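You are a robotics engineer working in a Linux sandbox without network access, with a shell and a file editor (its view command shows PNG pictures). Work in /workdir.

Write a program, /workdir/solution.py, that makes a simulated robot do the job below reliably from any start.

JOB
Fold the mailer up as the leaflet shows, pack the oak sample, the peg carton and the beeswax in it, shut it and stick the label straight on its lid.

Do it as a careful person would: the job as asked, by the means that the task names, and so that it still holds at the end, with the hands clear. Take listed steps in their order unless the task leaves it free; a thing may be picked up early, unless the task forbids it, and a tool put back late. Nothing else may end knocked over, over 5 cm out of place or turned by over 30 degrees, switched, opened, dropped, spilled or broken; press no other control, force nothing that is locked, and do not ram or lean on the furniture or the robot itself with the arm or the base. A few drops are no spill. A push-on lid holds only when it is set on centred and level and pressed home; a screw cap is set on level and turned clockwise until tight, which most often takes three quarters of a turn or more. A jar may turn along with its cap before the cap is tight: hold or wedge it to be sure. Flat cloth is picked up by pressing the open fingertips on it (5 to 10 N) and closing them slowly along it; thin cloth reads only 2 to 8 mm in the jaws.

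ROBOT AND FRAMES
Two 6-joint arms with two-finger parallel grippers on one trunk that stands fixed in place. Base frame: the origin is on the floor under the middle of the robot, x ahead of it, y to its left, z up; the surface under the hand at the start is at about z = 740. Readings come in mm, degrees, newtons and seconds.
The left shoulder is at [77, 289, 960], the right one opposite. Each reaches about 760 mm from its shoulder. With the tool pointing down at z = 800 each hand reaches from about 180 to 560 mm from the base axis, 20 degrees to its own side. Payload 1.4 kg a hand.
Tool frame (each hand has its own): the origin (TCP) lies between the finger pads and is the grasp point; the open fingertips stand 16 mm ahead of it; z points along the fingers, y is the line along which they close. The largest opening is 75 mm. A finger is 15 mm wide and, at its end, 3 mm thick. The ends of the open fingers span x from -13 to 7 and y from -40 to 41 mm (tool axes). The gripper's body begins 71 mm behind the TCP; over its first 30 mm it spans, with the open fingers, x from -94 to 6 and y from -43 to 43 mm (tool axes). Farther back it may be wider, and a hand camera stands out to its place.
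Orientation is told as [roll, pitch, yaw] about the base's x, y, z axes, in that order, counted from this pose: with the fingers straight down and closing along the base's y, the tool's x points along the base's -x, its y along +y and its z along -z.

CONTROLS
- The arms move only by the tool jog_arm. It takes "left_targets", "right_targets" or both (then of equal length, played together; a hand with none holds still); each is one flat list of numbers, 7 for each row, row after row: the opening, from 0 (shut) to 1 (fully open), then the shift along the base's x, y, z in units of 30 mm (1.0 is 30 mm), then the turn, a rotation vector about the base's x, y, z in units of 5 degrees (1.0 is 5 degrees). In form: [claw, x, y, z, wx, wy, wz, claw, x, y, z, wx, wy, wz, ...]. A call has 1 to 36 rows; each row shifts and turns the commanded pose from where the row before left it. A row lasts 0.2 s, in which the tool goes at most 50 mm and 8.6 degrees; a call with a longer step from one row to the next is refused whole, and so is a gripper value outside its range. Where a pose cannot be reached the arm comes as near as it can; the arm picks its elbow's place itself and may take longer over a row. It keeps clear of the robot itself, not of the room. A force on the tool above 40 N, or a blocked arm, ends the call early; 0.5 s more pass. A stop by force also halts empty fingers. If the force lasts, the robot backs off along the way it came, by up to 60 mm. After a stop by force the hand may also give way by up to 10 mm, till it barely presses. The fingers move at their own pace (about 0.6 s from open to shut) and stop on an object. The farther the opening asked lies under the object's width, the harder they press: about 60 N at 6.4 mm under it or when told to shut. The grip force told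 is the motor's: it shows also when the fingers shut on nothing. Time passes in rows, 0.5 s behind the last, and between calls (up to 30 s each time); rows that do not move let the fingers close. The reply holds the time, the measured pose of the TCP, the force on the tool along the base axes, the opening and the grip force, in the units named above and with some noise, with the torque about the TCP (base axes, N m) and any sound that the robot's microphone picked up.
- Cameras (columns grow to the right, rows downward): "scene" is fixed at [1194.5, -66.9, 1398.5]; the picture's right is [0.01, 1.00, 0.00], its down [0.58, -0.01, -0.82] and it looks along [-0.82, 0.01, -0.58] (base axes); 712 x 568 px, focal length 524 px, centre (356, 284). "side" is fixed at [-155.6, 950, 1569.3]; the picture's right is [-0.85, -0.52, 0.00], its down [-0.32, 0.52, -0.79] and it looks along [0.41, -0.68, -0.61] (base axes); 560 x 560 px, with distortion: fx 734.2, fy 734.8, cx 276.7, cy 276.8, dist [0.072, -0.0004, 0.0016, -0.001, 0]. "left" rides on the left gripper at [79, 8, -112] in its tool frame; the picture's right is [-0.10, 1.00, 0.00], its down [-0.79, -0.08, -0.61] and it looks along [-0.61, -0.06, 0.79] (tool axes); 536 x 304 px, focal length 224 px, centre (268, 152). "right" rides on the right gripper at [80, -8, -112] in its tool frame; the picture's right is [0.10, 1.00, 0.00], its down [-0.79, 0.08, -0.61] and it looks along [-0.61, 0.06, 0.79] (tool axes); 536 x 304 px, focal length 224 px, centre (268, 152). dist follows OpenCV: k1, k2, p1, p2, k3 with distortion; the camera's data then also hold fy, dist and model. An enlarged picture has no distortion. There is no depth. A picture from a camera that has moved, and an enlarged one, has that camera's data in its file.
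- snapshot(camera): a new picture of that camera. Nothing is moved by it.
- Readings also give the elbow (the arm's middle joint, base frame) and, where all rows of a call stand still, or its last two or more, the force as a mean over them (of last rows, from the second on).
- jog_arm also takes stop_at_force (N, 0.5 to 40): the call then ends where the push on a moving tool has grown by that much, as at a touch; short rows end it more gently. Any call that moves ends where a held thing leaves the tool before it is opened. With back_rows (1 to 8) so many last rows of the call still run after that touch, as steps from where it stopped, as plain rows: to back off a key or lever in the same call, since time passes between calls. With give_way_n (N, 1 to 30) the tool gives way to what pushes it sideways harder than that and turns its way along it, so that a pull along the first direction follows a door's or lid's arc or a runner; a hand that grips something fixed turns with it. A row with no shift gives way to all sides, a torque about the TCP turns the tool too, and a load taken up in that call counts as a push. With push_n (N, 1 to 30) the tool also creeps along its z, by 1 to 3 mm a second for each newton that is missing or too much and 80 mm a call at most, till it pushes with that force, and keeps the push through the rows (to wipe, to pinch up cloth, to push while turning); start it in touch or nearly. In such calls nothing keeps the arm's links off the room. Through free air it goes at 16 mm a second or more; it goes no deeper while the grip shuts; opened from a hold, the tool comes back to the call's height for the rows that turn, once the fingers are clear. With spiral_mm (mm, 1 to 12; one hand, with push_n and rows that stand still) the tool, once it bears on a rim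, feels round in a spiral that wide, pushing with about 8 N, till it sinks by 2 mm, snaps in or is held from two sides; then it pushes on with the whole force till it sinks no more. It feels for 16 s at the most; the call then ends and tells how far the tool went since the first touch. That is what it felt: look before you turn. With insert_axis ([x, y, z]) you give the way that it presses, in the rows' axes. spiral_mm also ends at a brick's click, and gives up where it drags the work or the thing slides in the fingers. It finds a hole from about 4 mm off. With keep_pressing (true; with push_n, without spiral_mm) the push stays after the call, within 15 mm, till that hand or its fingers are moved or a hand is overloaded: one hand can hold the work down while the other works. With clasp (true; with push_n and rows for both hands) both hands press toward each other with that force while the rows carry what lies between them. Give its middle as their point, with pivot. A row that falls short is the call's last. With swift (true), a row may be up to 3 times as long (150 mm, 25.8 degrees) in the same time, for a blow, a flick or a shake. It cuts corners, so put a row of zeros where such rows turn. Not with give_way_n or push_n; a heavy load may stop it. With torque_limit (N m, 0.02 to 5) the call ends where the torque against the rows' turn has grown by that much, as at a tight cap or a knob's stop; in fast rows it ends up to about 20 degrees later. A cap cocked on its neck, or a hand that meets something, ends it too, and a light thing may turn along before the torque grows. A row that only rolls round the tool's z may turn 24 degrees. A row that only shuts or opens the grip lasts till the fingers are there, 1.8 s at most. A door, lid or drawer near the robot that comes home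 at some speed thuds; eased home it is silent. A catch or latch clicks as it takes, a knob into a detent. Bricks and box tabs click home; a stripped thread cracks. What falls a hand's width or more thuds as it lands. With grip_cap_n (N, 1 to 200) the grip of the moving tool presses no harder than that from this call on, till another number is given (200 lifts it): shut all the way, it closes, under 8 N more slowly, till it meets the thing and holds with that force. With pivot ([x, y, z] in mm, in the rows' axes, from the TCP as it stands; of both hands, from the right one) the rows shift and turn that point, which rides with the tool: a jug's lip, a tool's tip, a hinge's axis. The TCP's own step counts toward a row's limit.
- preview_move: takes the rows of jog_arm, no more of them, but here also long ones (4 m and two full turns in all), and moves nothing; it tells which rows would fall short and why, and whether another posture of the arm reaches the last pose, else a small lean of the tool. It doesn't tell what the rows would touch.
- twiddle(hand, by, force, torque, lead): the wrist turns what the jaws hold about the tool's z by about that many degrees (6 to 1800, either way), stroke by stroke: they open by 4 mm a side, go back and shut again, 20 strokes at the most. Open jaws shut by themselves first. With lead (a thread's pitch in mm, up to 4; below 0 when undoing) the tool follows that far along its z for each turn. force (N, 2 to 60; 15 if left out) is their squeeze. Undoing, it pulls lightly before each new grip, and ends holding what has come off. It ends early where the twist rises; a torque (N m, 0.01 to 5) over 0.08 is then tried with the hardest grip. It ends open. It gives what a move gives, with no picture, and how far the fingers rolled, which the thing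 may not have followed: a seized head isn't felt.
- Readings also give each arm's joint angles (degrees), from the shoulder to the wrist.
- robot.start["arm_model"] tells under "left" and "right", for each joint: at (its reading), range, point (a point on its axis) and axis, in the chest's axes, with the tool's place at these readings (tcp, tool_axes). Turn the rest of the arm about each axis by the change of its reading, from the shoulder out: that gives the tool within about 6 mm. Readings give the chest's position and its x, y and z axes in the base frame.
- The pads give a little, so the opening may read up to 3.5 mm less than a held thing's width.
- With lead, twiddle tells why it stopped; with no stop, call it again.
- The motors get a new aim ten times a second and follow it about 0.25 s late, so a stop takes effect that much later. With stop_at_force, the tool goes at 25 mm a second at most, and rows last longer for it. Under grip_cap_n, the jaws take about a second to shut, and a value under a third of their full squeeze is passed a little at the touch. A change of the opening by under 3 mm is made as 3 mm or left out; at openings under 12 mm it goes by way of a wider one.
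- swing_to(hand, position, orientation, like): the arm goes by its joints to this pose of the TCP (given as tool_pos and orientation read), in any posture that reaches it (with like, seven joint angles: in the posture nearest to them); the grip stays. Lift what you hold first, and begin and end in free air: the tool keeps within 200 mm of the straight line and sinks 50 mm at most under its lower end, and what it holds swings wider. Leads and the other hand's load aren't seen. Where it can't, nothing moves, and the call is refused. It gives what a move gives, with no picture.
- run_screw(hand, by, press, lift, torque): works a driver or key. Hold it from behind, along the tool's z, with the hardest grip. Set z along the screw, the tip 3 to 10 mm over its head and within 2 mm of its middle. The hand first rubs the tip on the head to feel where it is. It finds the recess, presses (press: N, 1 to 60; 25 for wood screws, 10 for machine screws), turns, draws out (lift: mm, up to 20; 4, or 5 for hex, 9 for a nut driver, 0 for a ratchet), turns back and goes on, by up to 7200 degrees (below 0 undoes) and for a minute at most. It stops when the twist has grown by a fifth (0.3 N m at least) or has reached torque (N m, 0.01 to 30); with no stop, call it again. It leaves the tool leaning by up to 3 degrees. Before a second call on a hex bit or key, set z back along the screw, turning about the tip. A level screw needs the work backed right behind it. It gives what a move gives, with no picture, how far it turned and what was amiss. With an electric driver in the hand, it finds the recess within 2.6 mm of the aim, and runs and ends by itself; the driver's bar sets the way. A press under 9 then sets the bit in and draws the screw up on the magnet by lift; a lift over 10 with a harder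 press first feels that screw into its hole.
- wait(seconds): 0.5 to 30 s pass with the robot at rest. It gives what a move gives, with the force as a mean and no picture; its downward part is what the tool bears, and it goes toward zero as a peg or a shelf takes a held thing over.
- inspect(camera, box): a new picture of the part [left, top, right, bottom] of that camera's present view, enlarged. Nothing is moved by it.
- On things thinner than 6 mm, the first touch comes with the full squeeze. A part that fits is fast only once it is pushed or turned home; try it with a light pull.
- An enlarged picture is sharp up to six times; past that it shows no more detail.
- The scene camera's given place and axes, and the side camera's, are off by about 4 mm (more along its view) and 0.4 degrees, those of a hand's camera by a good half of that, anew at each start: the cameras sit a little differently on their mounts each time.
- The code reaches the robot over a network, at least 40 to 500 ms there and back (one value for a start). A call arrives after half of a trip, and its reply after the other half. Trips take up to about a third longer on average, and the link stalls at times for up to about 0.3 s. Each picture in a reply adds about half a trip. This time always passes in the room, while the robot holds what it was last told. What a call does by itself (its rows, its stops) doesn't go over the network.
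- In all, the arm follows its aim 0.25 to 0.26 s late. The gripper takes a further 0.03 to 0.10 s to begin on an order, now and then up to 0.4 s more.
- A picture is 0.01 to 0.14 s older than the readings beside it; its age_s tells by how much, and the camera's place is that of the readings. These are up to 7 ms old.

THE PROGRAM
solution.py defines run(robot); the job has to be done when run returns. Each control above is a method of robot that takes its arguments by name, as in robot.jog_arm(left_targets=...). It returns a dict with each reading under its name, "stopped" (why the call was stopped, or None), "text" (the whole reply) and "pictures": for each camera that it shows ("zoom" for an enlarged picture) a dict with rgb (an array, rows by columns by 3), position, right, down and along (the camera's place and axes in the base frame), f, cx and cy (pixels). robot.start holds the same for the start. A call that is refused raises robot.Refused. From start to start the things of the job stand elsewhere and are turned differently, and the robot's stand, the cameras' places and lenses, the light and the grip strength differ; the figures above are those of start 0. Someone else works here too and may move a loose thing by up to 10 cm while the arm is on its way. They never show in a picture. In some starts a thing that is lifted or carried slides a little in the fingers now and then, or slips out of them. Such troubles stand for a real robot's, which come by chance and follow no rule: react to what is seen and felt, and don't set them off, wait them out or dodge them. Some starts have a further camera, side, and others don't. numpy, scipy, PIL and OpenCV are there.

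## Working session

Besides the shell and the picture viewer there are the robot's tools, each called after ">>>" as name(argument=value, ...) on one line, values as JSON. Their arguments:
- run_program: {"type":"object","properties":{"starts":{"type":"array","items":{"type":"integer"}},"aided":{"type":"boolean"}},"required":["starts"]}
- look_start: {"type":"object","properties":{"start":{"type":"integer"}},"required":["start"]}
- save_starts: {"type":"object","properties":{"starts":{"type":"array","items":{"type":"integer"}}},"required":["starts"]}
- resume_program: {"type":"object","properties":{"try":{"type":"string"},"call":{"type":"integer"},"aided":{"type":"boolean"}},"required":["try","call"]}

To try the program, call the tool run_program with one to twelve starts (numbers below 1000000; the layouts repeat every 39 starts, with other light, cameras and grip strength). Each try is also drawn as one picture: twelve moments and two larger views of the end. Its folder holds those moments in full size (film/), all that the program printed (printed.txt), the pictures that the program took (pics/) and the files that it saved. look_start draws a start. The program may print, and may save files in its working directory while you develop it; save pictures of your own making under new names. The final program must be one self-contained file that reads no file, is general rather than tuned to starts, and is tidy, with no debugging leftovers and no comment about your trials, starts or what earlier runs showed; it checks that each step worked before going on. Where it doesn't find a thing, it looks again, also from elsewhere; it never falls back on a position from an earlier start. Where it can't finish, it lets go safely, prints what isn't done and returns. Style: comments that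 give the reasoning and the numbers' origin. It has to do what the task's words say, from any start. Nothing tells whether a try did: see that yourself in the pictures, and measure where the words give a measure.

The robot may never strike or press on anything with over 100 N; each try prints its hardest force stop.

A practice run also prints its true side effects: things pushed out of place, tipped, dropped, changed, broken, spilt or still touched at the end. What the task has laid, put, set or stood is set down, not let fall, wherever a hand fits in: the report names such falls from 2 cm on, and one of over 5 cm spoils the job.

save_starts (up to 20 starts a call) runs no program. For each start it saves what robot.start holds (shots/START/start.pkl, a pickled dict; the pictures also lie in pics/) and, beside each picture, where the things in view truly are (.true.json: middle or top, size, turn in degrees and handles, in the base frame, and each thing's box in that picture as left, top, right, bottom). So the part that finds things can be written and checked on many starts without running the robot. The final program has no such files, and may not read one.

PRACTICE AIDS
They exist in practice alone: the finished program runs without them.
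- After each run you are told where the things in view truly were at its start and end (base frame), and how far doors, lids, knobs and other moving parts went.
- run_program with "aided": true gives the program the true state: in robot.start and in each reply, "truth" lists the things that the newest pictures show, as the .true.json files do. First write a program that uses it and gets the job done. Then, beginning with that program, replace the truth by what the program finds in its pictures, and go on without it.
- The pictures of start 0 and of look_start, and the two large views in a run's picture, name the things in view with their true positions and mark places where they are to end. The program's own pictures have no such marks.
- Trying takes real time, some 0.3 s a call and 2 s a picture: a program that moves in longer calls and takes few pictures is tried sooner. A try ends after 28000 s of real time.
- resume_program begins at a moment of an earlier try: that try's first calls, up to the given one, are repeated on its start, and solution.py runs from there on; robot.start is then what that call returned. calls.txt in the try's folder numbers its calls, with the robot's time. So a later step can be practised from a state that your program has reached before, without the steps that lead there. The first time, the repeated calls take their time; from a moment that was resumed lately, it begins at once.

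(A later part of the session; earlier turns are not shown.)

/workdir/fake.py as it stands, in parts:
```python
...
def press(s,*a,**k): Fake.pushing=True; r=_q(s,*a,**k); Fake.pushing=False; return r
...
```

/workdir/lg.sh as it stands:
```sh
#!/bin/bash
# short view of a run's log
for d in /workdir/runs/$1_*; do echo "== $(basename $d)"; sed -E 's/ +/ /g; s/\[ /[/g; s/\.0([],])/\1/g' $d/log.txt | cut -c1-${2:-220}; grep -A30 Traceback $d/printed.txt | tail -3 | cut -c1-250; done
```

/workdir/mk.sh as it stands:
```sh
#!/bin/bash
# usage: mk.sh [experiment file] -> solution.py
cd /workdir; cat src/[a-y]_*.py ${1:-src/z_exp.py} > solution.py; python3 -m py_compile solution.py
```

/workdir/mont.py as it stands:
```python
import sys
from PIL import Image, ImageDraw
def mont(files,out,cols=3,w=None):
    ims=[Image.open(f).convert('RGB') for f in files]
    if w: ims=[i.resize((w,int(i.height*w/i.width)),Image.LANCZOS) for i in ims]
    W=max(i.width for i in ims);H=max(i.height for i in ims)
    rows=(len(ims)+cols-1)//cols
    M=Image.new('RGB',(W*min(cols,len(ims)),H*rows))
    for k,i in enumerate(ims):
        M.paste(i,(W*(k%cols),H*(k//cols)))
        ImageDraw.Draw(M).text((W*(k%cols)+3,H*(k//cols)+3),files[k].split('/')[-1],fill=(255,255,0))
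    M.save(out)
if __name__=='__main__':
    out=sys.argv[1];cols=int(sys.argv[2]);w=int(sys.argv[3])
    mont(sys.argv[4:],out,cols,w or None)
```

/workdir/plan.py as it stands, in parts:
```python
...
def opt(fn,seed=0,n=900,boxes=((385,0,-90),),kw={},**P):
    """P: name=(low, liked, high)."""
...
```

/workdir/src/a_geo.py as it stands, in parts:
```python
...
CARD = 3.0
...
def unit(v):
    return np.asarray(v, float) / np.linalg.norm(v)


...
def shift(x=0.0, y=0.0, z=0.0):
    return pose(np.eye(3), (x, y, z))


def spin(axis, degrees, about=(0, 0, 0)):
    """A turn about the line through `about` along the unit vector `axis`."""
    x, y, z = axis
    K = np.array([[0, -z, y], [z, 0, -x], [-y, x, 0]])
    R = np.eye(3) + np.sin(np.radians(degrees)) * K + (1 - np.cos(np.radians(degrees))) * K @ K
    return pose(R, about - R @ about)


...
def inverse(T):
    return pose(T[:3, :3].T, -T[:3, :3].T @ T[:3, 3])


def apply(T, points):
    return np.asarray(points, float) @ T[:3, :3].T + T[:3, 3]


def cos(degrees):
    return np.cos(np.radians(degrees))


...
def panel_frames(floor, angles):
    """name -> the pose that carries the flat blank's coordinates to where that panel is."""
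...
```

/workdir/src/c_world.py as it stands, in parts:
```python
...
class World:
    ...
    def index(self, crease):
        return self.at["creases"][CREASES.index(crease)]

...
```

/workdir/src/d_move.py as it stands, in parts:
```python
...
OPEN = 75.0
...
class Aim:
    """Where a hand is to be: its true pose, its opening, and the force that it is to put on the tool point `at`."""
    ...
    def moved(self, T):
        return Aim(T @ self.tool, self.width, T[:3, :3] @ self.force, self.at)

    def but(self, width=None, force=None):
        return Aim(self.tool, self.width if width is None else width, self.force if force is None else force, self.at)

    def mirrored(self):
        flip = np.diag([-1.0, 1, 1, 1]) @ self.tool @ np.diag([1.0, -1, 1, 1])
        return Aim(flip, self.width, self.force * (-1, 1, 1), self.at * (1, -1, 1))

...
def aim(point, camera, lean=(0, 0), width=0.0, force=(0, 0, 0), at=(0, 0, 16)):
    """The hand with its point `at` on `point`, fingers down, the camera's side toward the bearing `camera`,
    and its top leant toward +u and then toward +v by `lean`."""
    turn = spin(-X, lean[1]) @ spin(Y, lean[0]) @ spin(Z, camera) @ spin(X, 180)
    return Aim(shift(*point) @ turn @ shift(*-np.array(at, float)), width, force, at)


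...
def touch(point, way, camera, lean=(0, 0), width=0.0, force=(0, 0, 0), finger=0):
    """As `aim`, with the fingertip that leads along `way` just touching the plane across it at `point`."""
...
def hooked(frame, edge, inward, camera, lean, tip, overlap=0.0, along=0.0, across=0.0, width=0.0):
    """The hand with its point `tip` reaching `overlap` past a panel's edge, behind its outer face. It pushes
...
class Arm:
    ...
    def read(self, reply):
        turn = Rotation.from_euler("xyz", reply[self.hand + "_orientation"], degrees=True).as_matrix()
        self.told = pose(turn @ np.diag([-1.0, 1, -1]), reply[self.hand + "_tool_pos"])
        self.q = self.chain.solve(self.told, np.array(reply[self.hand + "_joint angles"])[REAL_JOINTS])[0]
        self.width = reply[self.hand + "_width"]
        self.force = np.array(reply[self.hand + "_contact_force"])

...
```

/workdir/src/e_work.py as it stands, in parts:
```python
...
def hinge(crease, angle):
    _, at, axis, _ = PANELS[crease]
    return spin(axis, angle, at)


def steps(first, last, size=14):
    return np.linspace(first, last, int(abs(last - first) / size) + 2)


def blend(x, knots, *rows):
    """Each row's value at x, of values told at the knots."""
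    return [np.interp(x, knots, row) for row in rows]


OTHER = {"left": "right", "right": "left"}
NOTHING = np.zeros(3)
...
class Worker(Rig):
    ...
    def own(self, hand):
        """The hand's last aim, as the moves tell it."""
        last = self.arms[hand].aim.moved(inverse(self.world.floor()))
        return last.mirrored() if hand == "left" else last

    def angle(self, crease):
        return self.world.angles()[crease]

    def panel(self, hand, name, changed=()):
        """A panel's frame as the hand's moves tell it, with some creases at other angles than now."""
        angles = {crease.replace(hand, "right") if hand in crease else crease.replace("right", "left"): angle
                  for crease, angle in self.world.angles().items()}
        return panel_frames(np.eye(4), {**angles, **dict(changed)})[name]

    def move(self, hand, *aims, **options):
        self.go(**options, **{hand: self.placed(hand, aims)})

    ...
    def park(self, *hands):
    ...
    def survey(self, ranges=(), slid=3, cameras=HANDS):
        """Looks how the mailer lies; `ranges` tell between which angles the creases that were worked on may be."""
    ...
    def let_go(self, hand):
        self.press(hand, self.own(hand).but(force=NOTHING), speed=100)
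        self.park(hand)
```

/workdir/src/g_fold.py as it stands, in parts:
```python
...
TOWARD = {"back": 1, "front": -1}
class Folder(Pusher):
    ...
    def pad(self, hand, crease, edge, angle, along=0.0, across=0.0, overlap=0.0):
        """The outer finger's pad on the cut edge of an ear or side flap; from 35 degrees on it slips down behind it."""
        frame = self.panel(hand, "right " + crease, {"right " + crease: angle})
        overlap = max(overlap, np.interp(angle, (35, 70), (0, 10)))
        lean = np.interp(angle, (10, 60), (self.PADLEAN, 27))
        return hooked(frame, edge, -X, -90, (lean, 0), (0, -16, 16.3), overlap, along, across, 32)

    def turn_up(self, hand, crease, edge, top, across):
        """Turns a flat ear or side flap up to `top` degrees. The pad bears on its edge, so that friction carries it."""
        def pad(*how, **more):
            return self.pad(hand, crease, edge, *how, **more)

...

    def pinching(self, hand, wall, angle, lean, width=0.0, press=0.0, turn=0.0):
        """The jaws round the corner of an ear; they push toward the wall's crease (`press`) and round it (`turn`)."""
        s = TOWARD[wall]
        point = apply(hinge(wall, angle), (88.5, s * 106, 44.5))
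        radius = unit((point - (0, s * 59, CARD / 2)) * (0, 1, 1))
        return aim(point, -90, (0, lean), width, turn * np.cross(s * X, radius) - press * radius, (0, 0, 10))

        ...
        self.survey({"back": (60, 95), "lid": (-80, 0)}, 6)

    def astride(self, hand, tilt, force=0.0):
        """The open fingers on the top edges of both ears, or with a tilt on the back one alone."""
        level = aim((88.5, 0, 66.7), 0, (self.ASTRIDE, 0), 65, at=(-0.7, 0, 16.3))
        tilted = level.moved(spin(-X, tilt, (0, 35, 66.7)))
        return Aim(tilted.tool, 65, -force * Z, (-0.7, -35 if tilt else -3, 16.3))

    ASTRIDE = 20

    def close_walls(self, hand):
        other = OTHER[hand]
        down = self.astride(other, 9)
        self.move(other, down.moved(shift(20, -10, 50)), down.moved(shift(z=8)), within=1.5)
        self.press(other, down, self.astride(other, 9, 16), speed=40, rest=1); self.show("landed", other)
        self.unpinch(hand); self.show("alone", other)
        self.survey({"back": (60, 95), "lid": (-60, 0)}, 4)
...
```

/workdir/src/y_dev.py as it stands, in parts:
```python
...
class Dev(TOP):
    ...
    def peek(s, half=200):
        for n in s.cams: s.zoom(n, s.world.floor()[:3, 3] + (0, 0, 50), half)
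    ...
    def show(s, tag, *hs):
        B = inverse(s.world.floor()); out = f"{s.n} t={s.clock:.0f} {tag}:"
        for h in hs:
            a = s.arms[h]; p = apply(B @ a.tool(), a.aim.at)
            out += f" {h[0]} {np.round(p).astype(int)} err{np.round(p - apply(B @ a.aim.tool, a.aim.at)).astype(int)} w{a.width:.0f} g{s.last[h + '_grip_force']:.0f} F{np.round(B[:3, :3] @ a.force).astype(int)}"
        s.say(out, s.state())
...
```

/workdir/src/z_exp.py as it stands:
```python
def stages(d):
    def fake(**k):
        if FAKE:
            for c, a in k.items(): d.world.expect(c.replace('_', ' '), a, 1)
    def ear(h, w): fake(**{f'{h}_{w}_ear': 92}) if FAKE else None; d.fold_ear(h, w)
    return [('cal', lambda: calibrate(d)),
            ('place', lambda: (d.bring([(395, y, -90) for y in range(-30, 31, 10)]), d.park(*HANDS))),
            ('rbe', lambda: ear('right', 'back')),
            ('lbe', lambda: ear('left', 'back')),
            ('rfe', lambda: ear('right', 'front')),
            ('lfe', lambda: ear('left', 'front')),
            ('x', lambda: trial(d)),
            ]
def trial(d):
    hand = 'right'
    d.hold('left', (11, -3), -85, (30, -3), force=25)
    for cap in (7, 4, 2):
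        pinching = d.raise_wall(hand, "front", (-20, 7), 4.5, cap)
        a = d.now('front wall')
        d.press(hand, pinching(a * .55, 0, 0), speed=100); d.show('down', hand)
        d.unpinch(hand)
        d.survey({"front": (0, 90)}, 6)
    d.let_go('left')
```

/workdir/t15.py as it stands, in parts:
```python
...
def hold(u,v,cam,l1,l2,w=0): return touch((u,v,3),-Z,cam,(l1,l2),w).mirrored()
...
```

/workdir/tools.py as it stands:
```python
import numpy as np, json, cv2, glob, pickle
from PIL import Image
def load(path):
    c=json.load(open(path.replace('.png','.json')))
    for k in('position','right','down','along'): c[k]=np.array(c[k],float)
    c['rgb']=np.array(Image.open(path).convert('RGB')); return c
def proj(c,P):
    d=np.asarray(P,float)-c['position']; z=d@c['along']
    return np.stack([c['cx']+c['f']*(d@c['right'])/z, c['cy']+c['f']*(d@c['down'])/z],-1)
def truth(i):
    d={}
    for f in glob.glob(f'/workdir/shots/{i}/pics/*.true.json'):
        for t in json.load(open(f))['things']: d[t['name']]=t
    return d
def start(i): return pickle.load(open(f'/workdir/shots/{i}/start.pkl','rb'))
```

```bash
cd /workdir; python3 - <<'EOF'
s=open('src/g_fold.py').read()
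s=s[:s.index('    def pinching(')]
s+='''    def pinching(self, wall, angle, lean, width=0.0, press=0.0, turn=0.0):
        """The jaws round the corner of an ear; they push toward the wall's crease (`press`) and round it (`turn`)."""
        s = TOWARD[wall]
        point = apply(hinge(wall, angle), (88.5, s * 106, 44.5))
        radius = unit((point - (0, s * 59, CARD / 2)) * (0, 1, 1))
        return aim(point, -90, (0, lean), width, turn * np.cross(s * X, radius) - press * radius, (0, 0, 10))

    def pinch(self, hand, around, grip):
        around = around.but(34, NOTHING)
        self.move(hand, around.moved(shift(0, -20, 70)), around, within=2)
        self.press(hand, around.but(0), rest=9, grip_cap_n=grip); self.show("pinched", hand)

    def unpinch(self, hand):
        loose = self.own(hand).but(force=NOTHING)
        self.press(hand, loose, speed=100)
        self.press(hand, loose.but(30), rest=2, grip_cap_n=200)
        self.move(hand, loose.but(30).moved(shift(0, -30, 40)))
        self.park(hand)

    def raise_front(self, hand, leans):
        """Sets the front wall upright by its ear, which turns between jaws that barely press."""
        rest = self.angle("front")

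        def pinching(angle):
            turn = np.interp(angle, (rest - 10, 10 + 1.8 * rest), (0, 5.5))
            return self.pinching("front", angle, np.interp(angle, (rest, 91), leans), 0, 0, turn)

        self.pinch(hand, pinching(rest), 2)
        for a, b in zip(np.linspace(rest, 95, 4), np.linspace(rest, 95, 4)[1:]):
            self.press(hand, *[pinching(x) for x in steps(a, b, 10)], speed=60); self.show(f"front {b:.0f}", hand)
        self.press(hand, pinching(95).but(force=-8 * Z), rest=1); self.show("up", hand)

    def crease_front(self, hand):
        self.hold(OTHER[hand], (11, -3), -85, (30, -3), force=25)
        self.raise_front(hand, (-8, 12))
        self.unpinch(hand)
        self.let_go(OTHER[hand])
        self.survey({"front": (0, 90)}, 6)

    def stroke(self, first, angle, force=8.0, ahead=37.0):
        """A firm grip on a back ear, taken at the wall's angle `first`, that has turned with the wall."""
        hand = self.pinching("back", first, -3).moved(hinge("back", angle - first))
        return Aim(hand.tool, 0, -force * Z, apply(inverse(hand.tool), (88.5, 59 - ahead, 0)))

    def raise_back(self, hand, first, last):
        self.pinch(hand, self.pinching("back", first, -3), 25)
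        if first:
            self.press(hand, self.stroke(first, first, 5), speed=60)
            self.unpinch(OTHER[hand]); self.show("took over", hand)
        self.press(hand, self.stroke(first, first, 8, 37 if first else 5), *[self.stroke(first, a) for a in steps(first, last, 8)[1:]], speed=50, rest=1)
        self.show(f"back {last}", hand)
        self.survey({"back": (last - 15, last + 5)}, 8)

    def bend_lid_back(self, hand):
        def pushing(angle, force):
            frame = self.panel(hand, "lid", {"lid": angle})
            return touch(apply(frame, (68, 215, CARD)), -frame[:3, 2], -34, (16, -26), 0, -force * frame[:3, 2])

        near = pushing(0, 0).moved(shift(y=-20))
        self.move(hand, near.moved(shift(60, -30, 20)), near)
        self.press(hand, *[pushing(a, 2) for a in steps(0, -66)], speed=80, rest=1); self.show("bent", hand, OTHER[hand])
        self.press(hand, *[pushing(a, 0) for a in steps(-66, -15)], near, near.moved(shift(60, -30, 0)), speed=170)
        self.park(hand)
        self.survey({"lid": (-50, 5), "back": (50, 70)}, 6)

    def astride(self, tilt, force=0.0):
        """The open fingers on the top edges of both ears, or with a tilt on the back one alone."""
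        level = aim((88.5, 0, 66.7), 0, (self.ASTRIDE, 0), 65, at=(-0.7, 0, 16.3))
        tilted = level.moved(spin(-X, tilt, (0, 35, 66.7)))
        return Aim(tilted.tool, 65, -force * Z, (-0.7, -35 if tilt else -3, 16.3))

    ASTRIDE = 15

    def close_walls(self, hand):
        other = OTHER[hand]
        down = self.astride(9)
        self.move(other, down.moved(shift(20, -10, 50)), down.moved(shift(z=8)), within=1.5)
        self.press(other, down, self.astride(9, 16), speed=40, rest=1); self.show("landed", other)
        self.unpinch(hand); self.show("alone", other)
        self.survey({"back": (60, 95), "lid": (-60, 0)}, 4)
        self.raise_front(hand, (-24, -14))
        self.press(other, self.astride(0, 22), speed=30, rest=1); self.show("both", other)
        self.unpinch(hand); self.show("alone", other)
        self.survey({"back": (60, 95), "front": (40, 95), "lid": (-60, 0)}, 4)
'''
open('src/g_fold.py','w').write(s)
s=open('src/z_exp.py').read()
s=s[:s.index("            ('x'")]+'''            ('front', lambda: (d.crease_front('right'), fake(front=46))),
            ('back1', lambda: (d.raise_back('right', 0, 32), fake(back=32))),
            ('back2', lambda: (d.raise_back('left', d.angle('back'), 63), fake(back=62))),
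            ('lid', lambda: (d.bend_lid_back('right'), fake(lid=-28))),
            ('back3', lambda: (d.raise_back('right', d.angle('back'), 94), fake(back=91), d.peek())),
            ('walls', lambda: (d.close_walls('right'), fake(front=91), d.peek())),
            ]
'''
open('src/z_exp.py','w').write(s)
EOF
./mk.sh; V=7 python3 fake.py 7
```

```text
start 7 cpu 4.8 160 t=251 alone: l [-119  -43 
```

>>> resume_program(try="runs/032_start7", call=178, aided=true)

```text
start 7: the program ran to its end; ended at 359 s after 67 calls; force stops 0; side effects: none; picture: runs/035_start7/film.png
truly, at the start (base frame, mm): mailer middle [366.0, -20.0, 741.0], turned -87.0 degrees; oak sample middle [531.0, 375.0, 748.0], turned -112.0 degrees; mailer inside top [370.0, -19.0, 743.0], turned -87.0 degrees; peg carton middle [423.0, 370.0, 748.0], turned -75.0 degrees; beeswax middle [318.0, 352.0, 748.0], turned 148.0 degrees; label middle [393.0, -336.0, 815.0], turned -83.0 degrees; mailer front wall middle [273.0, -24.0, 741.0], turned to 0.0 degrees (shut 90.0, open 0.0); mailer left inner wall middle [357.0, 183.0, 741.0], turned to 0.0 degrees (shut 90.0, open 0.0); mailer right front ear middle [279.0, -140.0, 741.0], turned to -0.0 degrees (shut 90.0, open 0.0); mailer left wall top middle [359.0, 146.0, 741.0], turned to 0.0 degrees (shut 90.0, open 0.0); mailer left front ear middle [269.0, 93.0, 741.0], turned to -0.0 degrees (shut 90.0, open 0.0); mailer left outer wall middle [360.0, 108.0, 741.0], turned to -0.0 degrees (shut 90.0, open 0.0); mailer right outer wall middle [371.0, -147.0, 741.0], turned to -0.0 degrees (shut 90.0, open 0.0); mailer right wall top middle [373.0, -185.0, 741.0], turned to 0.0 degrees (shut 90.0, open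 0.0); mailer back wall middle [459.0, -16.0, 741.0], turned to -0.0 degrees (shut 90.0, open 0.0); mailer left back ear middle [453.0, 101.0, 741.0], turned to 0.0 degrees (shut 90.0, open 0.0)
truly, at the end (base frame, mm): mailer middle [327.0, 17.0, 742.0], turned -92.0 degrees; oak sample middle [531.0, 375.0, 748.0], turned -112.0 degrees; mailer inside top [331.0, 17.0, 743.0], turned -92.0 degrees; peg carton middle [423.0, 370.0, 748.0], turned -75.0 degrees; beeswax middle [318.0, 352.0, 748.0], turned 148.0 degrees; label middle [393.0, -336.0, 815.0], turned -83.0 degrees; mailer left outer wall middle [332.0, 145.0, 742.0], turned to 0.5 degrees (shut 90.0, open 0.0); mailer left front ear middle [260.0, 108.0, 782.0], turned to 93.5 degrees (shut 90.0, open 0.0); mailer right outer wall middle [322.0, -111.0, 742.0], turned to 0.7 degrees (shut 90.0, open 0.0); mailer left wall top middle [334.0, 183.0, 742.0], turned to 0.1 degrees (shut 90.0, open 0.0); mailer right front ear middle [253.0, -68.0, 782.0], turned to 93.3 degrees (shut 90.0, open 0.0); mailer right wall top middle [320.0, -149.0, 742.0], turned to -0.0 degrees (shut 90.0, open 0.0); mailer right back ear middle [415.0, -84.0, 767.0], turned to 73.5 degrees (shut 90.0, open 0.0); mailer left back ear middle [423.0, 103.0, 768.0], turned to 89.9 degrees (shut 90.0, open 0.0); mailer left inner wall middle [335.0, 220.0, 743.0], turned to 0.1 degrees (shut 90.0, open 0.0); mailer right inner wall middle [319.0, -186.0, 743.0], turned to -0.0 degrees (shut 90.0, open 0.0)
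truly, parts that move: mailer front wall turns from 90 (shut) to 0 (open) degrees: 0 at the start, 0 to 77.7 on the way, 36.7 at the end; mailer left inner wall turns from 90 (shut) to 0 (open) degrees: 0 at the start, 0 to 0.1 on the way, 0.1 at the end; mailer right front ear turns from 90 (shut) to 0 (open) degrees: -0 at the start, -0 to 99 on the way, 93.3 at the end; mailer left wall top turns from 90 (shut) to 0 (open) degrees: 0 at the start, 0 to 0.1 on the way, 0.1 at the end; mailer left front ear turns from 90 (shut) to 0 (open) degrees: -0 at the start, -0 to 93.6 on the way, 93.5 at the end; mailer left outer wall turns from 90 (shut) to 0 (open) degrees: -0 at the start, -0 to 1.1 on the way, 0.5 at the end; mailer right outer wall turns from 90 (shut) to 0 (open) degrees: -0 at the start, -0 to 0.7 on the way, 0.7 at the end; mailer right wall top turns from 90 (shut) to 0 (open) degrees: 0 at the start, -0.1 to 0 on the way, -0 at the end
Traceback (most recent call last):
  File "solution.py", line 1217, in run
    step(); d.checkpoint(name)
    ~~~~^^
  File "solution.py", line 1245, in <lambda>
    ('walls', lambda: (d.close_walls('right'), fake(front=91), d.peek())),
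                       ~~~~~~~~~~~~~^^^^^^^^^
  File "solution.py", line 1132, in close_walls
    self.unpinch(hand); self.show("alone", other)
    ~~~~~~~~~~~~^^^^^^
  File "solution.py", line 1070, in unpinch
    self.move(hand, loose.but(30).moved(shift(0, -30, 40)))
    ~~~~~~~~~^^^^^^^^^^^^^^^^^^^^^^^^^^^^^^^^^^^^^^^^^^^^^^
  File "solution.py", line 813, in move
    self.go(**options, **{hand: self.placed(hand, aims)})
    ~~~~~~~^^^^^^^^^^^^^^^^^^^^^^^^^^^^^^^^^^^^^^^^^^^^^^
  File "solution.py", line 739, in go
    self.play(paths, speed, rest=1 if within else 0)
    ~~~~~~~~~^^^^^^^^^^^^^^^^^^^^^^^^^^^^^^^^^^^^^^^
  File "solution.py", line 731, in play
    raise Hindered(reply["stopped"] or "a pose was out of reach")
<run_path>.Hindered: a pose was out of reach
```

```bash
cd /workdir; ./lg.sh 035 200
```

```text
== 035_start7
resumed /workdir/ckpt/7_lfe_250.6.pkl 250.6
182 t=263 pinched: r [88 -106 43] err[-1 0 -1] w3 g56 F[0 -3 1] M=397,4,741,-88,0 rfe=89 lfe=93 lbe=92 rbe=81
183 t=264 front 32: r [89 -72 62] err[0 4 -1] w3 g5 F[2 -10 -3] M=397,4,741,-88,0 rfe=90 fw=28 lfe=93 lbe=92
184 t=266 front 63: r [89 -38 61] err[0 4 -2] w3 g5 F[4 -12 0] M=397,4,741,-88,0 rfe=90 fw=52 lfe=93 lbe=92 rbe=81
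185 t=267 front 95: r [89 -7 42] err[1 5 -3] w3 g4 F[2 -12 2] M=397,4,741,-88,0 rfe=90 fw=77 lfe=93 rbe=81 lbe=92
186 t=269 up: r [88 -8 40] err[0 4 -4] w3 g5 F[1 0 7] M=397,4,741,-88,0 rfe=90 fw=78 lfe=93 rbe=81 lbe=92
 look 194 589/725 [396.9 3.6 -87.9] fr=40 rfe=95 rbe=91 lfe=87 lbe=93 | M=397,4,741,-88,0 rfe=89 lfe=93 rbe=81
== front done at call 195 t=281
200 t=291 pinched: r [88 107 48] err[0 1 3] w2 g25 F[-2 8 0] M=397,5,741,-88,0 rbe=90 lfe=93
201 t=295 back 32: r [92 17 -10] err[4 -5 -10] w2 g24 F[-1 6 1] M=371,2,741,-89,0 rbe=90 bw=7
 look 203 44/372 [378.3 9.2 -89.7] fr=40 ba=32 rfe=95 rbe=91 lfe=87 lbe=93 | M=371,2,741,-89,0 rbe=90 bw=7
== back1 done at call 204 t=296
208 t=305 pinched: l [-87 75 63] err[2 -2 0] w2 g24 F[2 4 0] M=367,2,742,-89,0 rbe=90 lbe=87 bw=6
213 t=312 took over: l [-86 22 -2] err[2 0 -2] w2 g24 F[-1 -3 4] M=367,2,741,-89,0 lbe=88 bw=4 rfe=89
214 t=316 back 63: l [-94 19 -4] err[-5 -3 -4] w2 g24 F[0 3 3] M=338,11,741,-89,0 lbe=90 bw=8 lfe=93
 look 216 36/382 [367.7 9.3 -92.9] fr=40 ba=33 rfe=95 rbe=91 lfe=87 lbe=93 | M=337,11,741,-89,0 lbe=90 bw=8 lfe=93
== back2 done at call 217 t=317
219 t=323 bent: r [70 189 9] err[2 -5 10] w0 g41 F[0 3 10] l [-96 21 -6] err[-6 -7 -6] w2 g24 F[1 4 2] M=330,11,742,-88,0 lbe=90 li=-6 bw=4 tf=2 rbe=89
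 look 223 34/363 [356.8 5.2 -96.3] fr=40 ba=34 li=-46 rfe=95 rbe=91 lfe=87 lbe=93 | M=328,13,742,-89,0 lbe=90 bw=3 li=-2 lfe=93
== lid done at call 224 t=328
229 t=338 pinched: r [90 76 63] err[2 2 -1] w0 g44 F[0 0 4] M=326,13,742,-88,0 lbe=90 rbe=70 bw=2 li=-2
234 t=345 took over: r [97 33 -14] err[8 11 -14] w0 g44 F[1 -2 3] M=327,11,741,-89,0 rbe=57 lbe=90
235 t=351 back 94: r [95 7 -19] err[6 -15 -19] w0 g44 F[-1 1 7] M=324,9,742,-91,0 rbe=73 rfe=99 fw=37
 look 237 51/337 [343.4 8. -91.3] fr=40 ba=34 li=-46 rfe=95 rbe=91 lfe=87 lbe=93 | M=324,9,742,-91,0 rbe=73 rfe=99 fw=37
== back3 done at call 240 t=353
242 t=356 landed: l [-110 2 33] err[-21 -33 -33] w66 g0 F[1 0 2] M=324,9,742,-91,0 lfe=93 rbe=73 rfe=99 lbe=90
 245 ["right hand out of reach, approached as far as the arm can: row 2 (row 2: the arm would meet the robot's body; short by 17.0 mm and 0.0 degrees)"]
    raise Hindered(reply["stopped"] or "a pose was out of reach")
<run_path>.Hindered: a pose was out of reach
```

```bash
cd /workdir; python3 - <<'EOF'
s=open('src/g_fold.py').read()
s=s.replace("self.pinch(hand, pinching(rest), 2)","self.pinch(hand, pinching(rest), 3)")
s=s.replace("pinching(95).but(force=-8 * Z)","pinching(95).moved(shift(z=-6)).but(force=-12 * Z)")
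s=s.replace('self.pinching("back", first, -3), 25)','self.pinching("back", first, -3), 200)')
s=s.replace('''self.stroke(first, first, 8, 37 if first else 5), *[self.stroke(first, a) for a in''','''*[self.stroke(first, a, np.interp(a, (30, 90), (4, 10))) for a in''')
s=s.replace('''def stroke(self, first, angle, force=8.0, ahead=37.0):''','''def stroke(self, first, angle, force, torque=300.0):''').replace("59 - ahead, 0","59 - torque / force, 0").replace("self.stroke(first, first, 5)","self.stroke(first, first, 4, 150)")
open('src/g_fold.py','w').write(s)
EOF
./mk.sh; V=7 python3 fake.py 7
```

```text
start 7 cpu 4.4 160 t=250 alone: l [-119  -43 
```

>>> resume_program(try="runs/035_start7", call=195, aided=true)

```text
start 7: the program ran to its end; ended at 377 s after 66 calls; force stops 0; side effects: care box left front ear is still touched; care box left back ear is still touched; picture: runs/036_start7/film.png
truly, at the start (base frame, mm): mailer middle [366.0, -20.0, 741.0], turned -87.0 degrees; oak sample middle [531.0, 375.0, 748.0], turned -112.0 degrees; mailer inside top [370.0, -19.0, 743.0], turned -87.0 degrees; peg carton middle [423.0, 370.0, 748.0], turned -75.0 degrees; beeswax middle [318.0, 352.0, 748.0], turned 148.0 degrees; label middle [393.0, -336.0, 815.0], turned -83.0 degrees; mailer front wall middle [273.0, -24.0, 741.0], turned to 0.0 degrees (shut 90.0, open 0.0); mailer left inner wall middle [357.0, 183.0, 741.0], turned to 0.0 degrees (shut 90.0, open 0.0); mailer right front ear middle [279.0, -140.0, 741.0], turned to -0.0 degrees (shut 90.0, open 0.0); mailer left wall top middle [359.0, 146.0, 741.0], turned to 0.0 degrees (shut 90.0, open 0.0); mailer left front ear middle [269.0, 93.0, 741.0], turned to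 -0.0 degrees (shut 90.0, open 0.0); mailer left outer wall middle [360.0, 108.0, 741.0], turned to -0.0 degrees (shut 90.0, open 0.0); mailer right outer wall middle [371.0, -147.0, 741.0], turned to -0.0 degrees (shut 90.0, open 0.0); mailer right wall top middle [373.0, -185.0, 741.0], turned to 0.0 degrees (shut 90.0, open 0.0); mailer back wall middle [459.0, -16.0, 741.0], turned to -0.0 degrees (shut 90.0, open 0.0); mailer left back ear middle [453.0, 101.0, 741.0], turned to 0.0 degrees (shut 90.0, open 0.0)
truly, at the end (base frame, mm): mailer middle [401.0, 2.0, 741.0], turned -84.0 degrees; oak sample middle [531.0, 375.0, 748.0], turned -112.0 degrees; mailer inside top [405.0, 2.0, 743.0], turned -84.0 degrees; peg carton middle [423.0, 370.0, 748.0], turned -75.0 degrees; beeswax middle [318.0, 352.0, 748.0], turned 148.0 degrees; label middle [393.0, -336.0, 815.0], turned -83.0 degrees; mailer left back ear middle [424.0, 95.0, 774.0], turned to 89.0 degrees (shut 90.0, open 0.0); mailer left front ear middle [360.0, 87.0, 775.0], turned to 92.9 degrees (shut 90.0, open 0.0); mailer left outer wall middle [389.0, 129.0, 742.0], turned to 0.1 degrees (shut 90.0, open 0.0); mailer left lid wing middle [477.0, 117.0, 860.0], turned to 0.0 degrees (shut 90.0, open 0.0); mailer left wall top middle [385.0, 167.0, 742.0], turned to -0.0 degrees (shut 90.0, open 0.0); mailer right inner wall middle [421.0, -200.0, 742.0], turned to -0.0 degrees (shut 90.0, open 0.0); mailer right wall top middle [417.0, -163.0, 742.0], turned to -0.0 degrees (shut 90.0, open 0.0); mailer back wall middle [459.0, 7.0, 776.0], turned to 91.4 degrees (shut 90.0, open 0.0); mailer front wall middle [342.0, -4.0, 776.0], turned to 89.0 degrees (shut 90.0, open 0.0); mailer left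 inner wall middle [382.0, 204.0, 742.0], turned to 0.0 degrees (shut 90.0, open 0.0)
truly, parts that move: mailer front wall turns from 90 (shut) to 0 (open) degrees: 0 at the start, 0 to 89 on the way, 89 at the end; mailer left inner wall turns from 90 (shut) to 0 (open) degrees: 0 at the start, 0 to 0 on the way, 0 at the end; mailer right front ear turns from 90 (shut) to 0 (open) degrees: -0 at the start, -0 to 93.4 on the way, 88.3 at the end; mailer left wall top turns from 90 (shut) to 0 (open) degrees: 0 at the start, 0 to 0 on the way, -0 at the end; mailer left front ear turns from 90 (shut) to 0 (open) degrees: -0 at the start, -0 to 93.4 on the way, 92.9 at the end; mailer left outer wall turns from 90 (shut) to 0 (open) degrees: -0 at the start, -0 to 0.2 on the way, 0.1 at the end; mailer right outer wall turns from 90 (shut) to 0 (open) degrees: -0 at the start, -0 to 0.3 on the way, 0.3 at the end; mailer right wall top turns from 90 (shut) to 0 (open) degrees: 0 at the start, 0 to 0 on the way, -0 at the end
```

```bash
cd /workdir; ./lg.sh 036 200
```

```text
== 036_start7
resumed /workdir/ckpt/7_front_281.4.pkl 281.4
200 t=291 pinched: r [89 105 45] err[0 -1 0] w2 g57 F[3 -6 0] M=397,5,742,-88,0 rbe=90 lfe=93
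201 t=294 back 32: r [90 -14 0] err[1 -2 0] w2 g58 F[-1 4 2] M=397,5,741,-88,0 rbe=90 bw=32 rfe=89
 look 203 281/420 [396.7 3.7 -87.9] fr=40 ba=32 rfe=95 rbe=91 lfe=87 lbe=93 | M=397,5,741,-88,0 rbe=90 bw=32 rfe=89
== back1 done at call 204 t=295
206 t=302 pinched: l [-90 77 63] err[-1 1 1] w2 g57 F[0 -2 1] M=397,5,741,-88,0 rbe=90 lbe=90 bw=32
211 t=309 took over: l [-90 22 0] err[-2 1 0] w2 g57 F[1 1 6] M=397,5,741,-88,0 lbe=90 bw=31 lfe=93
212 t=312 back 63: l [-91 17 -1] err[-2 -1 -1] w2 g57 F[2 5 6] M=397,4,741,-88,0 lbe=90 bw=63 lfe=93
 look 214 218/314 [397.1 5.1 -87.9] fr=40 ba=63 rfe=95 rbe=90 lfe=88 lbe=93 | M=397,4,741,-88,0 lbe=90 bw=63 lfe=93
== back2 done at call 215 t=314
217 t=319 bent: r [65 177 67] err[-3 0 2] w0 g44 F[-1 1 4] l [-89 18 0] err[-2 0 0] w2 g58 F[1 3 5] M=398,4,741,-87,0 lbe=90 li=-65 bw=63 lfe=93 rbe=90
 look 221 243/350 [397.5 3.8 -86.9] fr=40 ba=63 li=-33 rfe=95 rbe=90 lfe=89 lbe=93 | M=398,4,741,-87,0 lbe=90 bw=63 lfe=93
== lid done at call 222 t=325
226 t=333 pinched: r [90 42 62] err[1 0 -1] w2 g57 F[1 -1 1] M=398,4,741,-87,0 rbe=90 lbe=90 bw=63 lfe=93
231 t=340 took over: r [90 21 -1] err[2 0 -1] w2 g57 F[3 -3 5] M=398,4,741,-87,0 rbe=90 bw=63 rfe=89 li=-34
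232 t=344 back 94: r [89 28 -1] err[1 -1 -1] w2 g57 F[-2 6 8] M=398,4,742,-87,0 rbe=90 rfe=89 bw=92 li=-33
 look 234 129/268 [397. 4.2 -87. ] fr=40 ba=93 li=-33 rfe=95 rbe=90 lfe=89 lbe=93 | M=398,4,742,-87,0 rbe=90 rfe=89 bw=92 li=-33
== back3 done at call 237 t=345
239 t=349 landed: l [-88 34 65] err[0 -1 -2] w65 g0 F[0 1 18] M=397,3,741,-87,0 rbe=90 lbe=90 rfe=89 lfe=93 bw=92
243 t=356 alone: l [-89 34 65] err[0 -1 -2] w65 g0 F[-1 1 18] M=397,3,742,-87,0 lbe=90 lfe=93 bw=92 li=-32
 look 245 283/366 [396.4 2.3 -87.1] fr=40 ba=92 li=-33 rfe=95 rbe=90 lfe=93 lbe=93 | M=397,3,742,-87,0 lbe=90 lfe=93 bw=92 li=-32
247 t=362 pinched: r [89 -68 64] err[1 0 -1] w3 g4 F[1 0 2] M=397,3,741,-87,0 rfe=90 lbe=90 lfe=93 fw=39 rbe=90 bw=92
248 t=364 front 58: r [90 -45 64] err[2 3 0] w3 g4 F[1 -4 1] M=398,3,742,-87,0 rfe=90 lbe=90 lfe=93 rbe=90 fw=56
249 t=365 front 77: r [94 -20 58] err[5 8 0] w3 g5 F[6 -9 2] M=401,2,742,-85,0 rfe=88 lbe=89 lfe=93 rbe=90 fw=71
250 t=366 front 95: r [93 -4 45] err[5 8 0] w3 g4 F[3 -7 2] M=401,2,741,-84,0 rfe=88 rbe=90 lbe=89 lfe=93 fw=88
251 t=367 up: r [92 -7 38] err[4 5 -1] w3 g6 F[1 2 12] M=401,2,741,-84,0 rfe=88 rbe=90 lbe=89 lfe=93 fw=88
252 t=369 both: l [-93 2 64] err[-4 -1 -3] w65 g0 F[1 5 19] M=401,2,741,-84,0 rfe=88 rbe=90 lbe=89 lfe=93 fw=88
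256 t=375 alone: l [-93 2 64] err[-4 -1 -3] w65 g0 F[0 4 20] M=401,2,741,-84,0 lbe=89 lfe=93 bw=91 fw=89
 look 258 211/276 [399.2 2.6 -84.3] fr=89 ba=92 li=-35 rfe=95 rbe=90 lfe=93 lbe=93 | M=401,2,741,-84,0 lbe=89 lfe=93 bw=91 fw=89
== walls done at call 261 t=377
```

```bash
cd /workdir
cat > t16.py <<'EOF'
from plan import *
import sys,plan
BX=[(395,-30,-90),(395,70,-90)]
EARS={f'{s} {w} ear':92 for s in('left','right') for w in('front','back')}
def F(an,n): return panel_frames(np.eye(4),an)[n]
E={**EARS,'front':91,'back':91,'lid':-33}
def ast(l): return aim((88.5,0,66.7),0,(l,0),65,at=(-.7,0,16.3)).mirrored()
which=sys.argv[1]
if 'a' in which:
    def f(cu,v,lv,lu,T):
        st=[]
        for o,t,w in ((45,0,32),(90,0,32),(90,T/2,12),(90,T,8)):
            an={**E,'right outer':o,'right top':t}
            st.append((dict(left=ast(cu),right=hooked(F(an,'right inner'),(235.3,v),-X,-90,(lu,lv),(0,-w/2,16.3),10,width=w)),an))
        return st
    opt(f,n=250,boxes=BX,kw=dict(free=30),cu=(15,15,25),v=(-30,0,0),lv=(-20,0,0),lu=(20,27,35),T=(60,75,90))
if 'b' in which:
    def f(cu,v,u0,u1,lv0,lv1,lv2):
        st=[]
        for o,t,i,lu,lv,w,r in ((46,40,0,u0,lv0,75,52),(90,66,0,u1,lv1,75,52),(90,90,0,u1,lv1,75,52),(90,90,45,u1/2,(lv1+lv2)/2,50,48),(90,90,90,0,lv2,10,42)):
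            an={**E,'right outer':o,'right top':t,'right inner':i}; fr=F(an,'right inner')
            st.append((dict(left=ast(cu),right=touch(apply(fr,(169.2+r,v,0)),fr[:3,2],-90,(lu,lv),w,finger=1)),an))
        return st
    opt(f,n=300,boxes=BX,kw=dict(free=50),cu=(15,15,25),v=(-25,0,10),u0=(15,22,35),u1=(12,20,35),lv0=(-35,-5,0),lv1=(-35,-10,0),lv2=(-40,-10,0))
EOF
(python3 t16.py a > tmp/o1 &  python3 t16.py b > tmp/o2; wait); cat tmp/o1 tmp/o2; ls runs/036_start7/pics | tail -5; python3 mont.py tmp/m.png 2 640 $(ls runs/036_start7/pics/*zoom.png | tail -2) $(ls runs/036_start7/pics/*_right.png | tail -1)  $(ls runs/036_start7/pics/*_left.png | tail -1)
```

```text
cost 0.03 cu=17 v=-3 lv=-2 lu=30 T=68
   (395, -30, -90) gap 41 (1.2) #3 palm-finger; r card 12 (1.2) #3 palm[-94. -43. -62.] right wing
   (395, 70, -90) gap 41 (1.2) #3 palm-finger; r card 12 (1.2) #3 palm[-94. -43. -62.] right wing
cost 0.15 cu=21 v=-19 u0=24 u1=20 lv0=-10 lv1=-18 lv2=-8
   (395, -30, -90) r card 9 (1.1) #4 finger[-98.   0. -49.] right wing; gap 45 (1.3) #2 palm-finger
   (395, 70, -90) r card 9 (1.1) #4 finger[-98.   0. -49.] right wing; gap 39 (1.1) #4 finger-w4
300_right.png
301_zoom.json
301_zoom.png
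302_zoom.json
302_zoom.png
```

View /workdir/tmp/m.png

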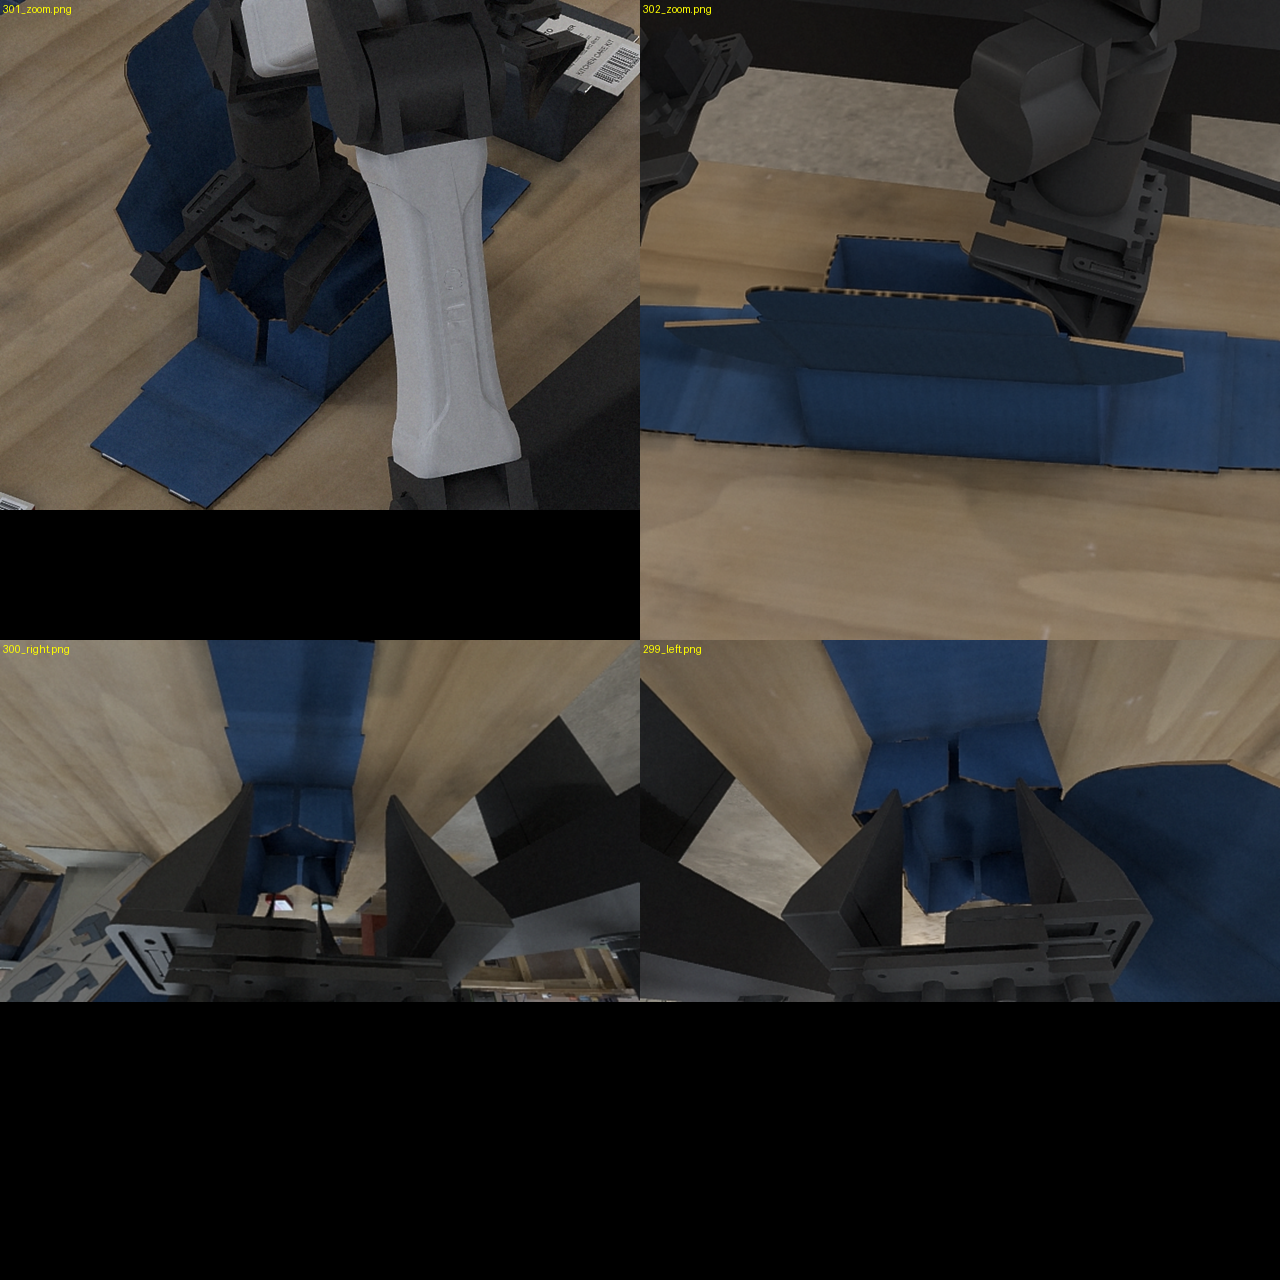

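```bash
cd /workdir; python3 - <<'EOF'
s=open('src/g_fold.py').read()
s=s.replace("ASTRIDE = 15","ASTRIDE = 20")
s+='''
    def rolled(self, hand, outer, top, inner):
        return self.panel(hand, "right inner", {"right outer": outer, "right top": top, "right inner": inner})

    def lift_side(self, hand):
        def pushing(outer, top, across=0.0, width=8):
            return hooked(self.rolled(hand, outer, top, 0), (235.3, -3), -X, -90, (29, -2), (0, -width / 2, 16.3), 10, 0, across, width)

        for _ in range(3):
            if self.angle(hand + " outer") > 2.5:
                break
            self.turn_up(hand, "outer", (235.3, -3), 22, 1.3)
            self.press(hand, self.pad(hand, "outer", (235.3, -3), 8), self.pad(hand, "outer", (235.3, -3), 8).moved(shift(12)), speed=100)
            self.park(hand)
            self.survey({hand + " outer": (0, 20)})
        self.turn_up(hand, "outer", (235.3, -3), 90, 1.3); self.show("90", hand)
        self.press(hand, *[pushing(90, a, 2.2) for a in steps(0, 72)], speed=70, rest=1); self.show("over", hand)
        self.press(hand, pushing(90, 55), pushing(68, 42), pushing(45, 28), pushing(45, 28).moved(shift(20)), speed=150)
        self.move(hand, pushing(45, 28).moved(shift(45, 0, 50)))
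        self.survey({hand + " outer": (0, 70), hand + " top": (0, 60), hand + " inner": (0, 20)})

    def roll_side(self, hand):
        def pushing(outer, top, inner, force):
            frame = self.rolled(hand, outer, top, inner)
            lean = blend(outer + top + inner, (86, 156, 180, 270), (24, 20, 20, 0), (-10, -18, -18, -8))
            point = apply(frame, (np.interp(inner, (0, 90), (221, 211)), -19, 0))
            width = min(OPEN, (np.interp(inner, (60, 90), (101, 96)) - point[0]) / cos(lean[0]))
            return touch(point, frame[:3, 2], -90, lean, width, force * frame[:3, 2], 1)

        outer, top, inner = (self.angle(f"{hand} {crease}") for crease in ("outer", "top", "inner"))
        near = pushing(outer, top, inner, 0).moved(shift(14))
        self.move(hand, near.moved(shift(10, 0, 40)), near)
        self.press(hand, *[pushing(outer + (90 - outer) * k, top + (66 - top) * k, inner * (1 - k), 2 * k) for k in (0, 0.33, 0.66, 1)],
                   pushing(90, 78, 0, 2.5), pushing(90, 90, 0, 3), speed=70); self.show("level", hand)
        self.press(hand, *[pushing(90, 90, a, 3) for a in steps(0, 45, 10)[1:]], speed=50); self.show("45", hand)
        self.press(hand, *[pushing(90, 90, a, np.interp(a, (45, 80), (3, 0))) for a in steps(45, 90, 10)[1:]], speed=50); self.show("90", hand)
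        shut = aim((89.7, -19, 27), -90, (0, -8), 0, -3 * Z)
        self.press(hand, shut, rest=4); self.show("pinched", hand)
        self.press(hand, shut.but(32, NOTHING), rest=3); self.show("opened", hand)
        self.move(hand, shut.but(32, NOTHING).moved(shift(0, -15, 70)))
        self.park(hand)
        self.survey({hand + " outer": (40, 95), hand + " top": (40, 95), hand + " inner": (30, 95)})
'''
open('src/g_fold.py','w').write(s)
s=open('src/z_exp.py').read()
s=s.replace('''            ]
''','''            ('rlift', lambda: (d.press('left', d.astride(0, 22), speed=30), fake(right_outer=4), d.lift_side('right'), fake(right_outer=46, right_top=36))),
            ('rroll', lambda: (d.roll_side('right'), fake(right_outer=90, right_top=90, right_inner=90), d.peek())),
            ]
''') if 'rlift' not in s else s
s=s.replace("fake(right_outer=4), ","fake(right_outer=4), ")
open('src/z_exp.py','w').write(s)
EOF
./mk.sh; V=7 python3 fake.py 7
```

```text
Traceback (most recent call last):
  File "solution.py", line 1259, in run
    step(); d.checkpoint(name)
    ~~~~^^
  File "solution.py", line 1289, in <lambda>
    ('rroll', lambda: (d.roll_side('right'), fake(right_outer=90, right_top=90, right_inner=90), d.peek())),
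                       ~~~~~~~~~~~^^^^^^^^^
  File "solution.py", line 1169, in roll_side
    self.move(hand, near.moved(shift(10, 0, 40)), near)
    ~~~~~~~~~^^^^^^^^^^^^^^^^^^^^^^^^^^^^^^^^^^^^^^^^^^
  File "solution.py", line 813, in move
    self.go(**options, **{hand: self.placed(hand, aims)})
    ~~~~~~~^^^^^^^^^^^^^^^^^^^^^^^^^^^^^^^^^^^^^^^^^^^^^^
  File "solution.py", line 739, in go
    self.play(paths, speed, rest=1 if within else 0)
    ~~~~~~~~~^^^^^^^^^^^^^^^^^^^^^^^^^^^^^^^^^^^^^^^
  File "solution.py", line 723, in play
    reply = self.call("jog_arm", **options, **{
  File "solution.py", line 1223, in call
    r = super().call(tool, **a); s.n += 1; s.upd(r)
  File "solution.py", line 700, in call
    return getattr(self.robot, tool)(**arguments)
           ~~~~~~~~~~~~~~~~~~~~~~~~~^^^^^^^^^^^^^
  File "/workdir/fake.py", line 19, in jog_arm
    r=rows[i]; assert 0<=r[0]<=1 and np.linalg.norm(r[1:4])*30<=50 and np.linalg.norm(r[4:])*5<=8.6
                      ^^^^^^^^^^^^^^^^^^^^^^^^^^^^^^^^^^^^^^^^^^^^^^^^^^^^^^^^^^^^^^^^^^^^^^^^^^^^^
AssertionError

start 7 cpu 5.5 173 t=266 over: r [35 -5 86] e
```

```bash
cd /workdir; sed -i 's|width = min(OPEN, (np.interp(inner, (60, 90), (101, 96)) - point\[0\]) / cos(lean\[0\]))|width = OPEN if top < 90 else (np.interp(inner, (60, 90), (101, 96)) - point[0]) / cos(lean[0])|' src/g_fold.py; ./mk.sh; V=7 python3 fake.py 7
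```

```text
start 7 cpu 5.8 183 t=281 opened: r [ 90 -19  
```

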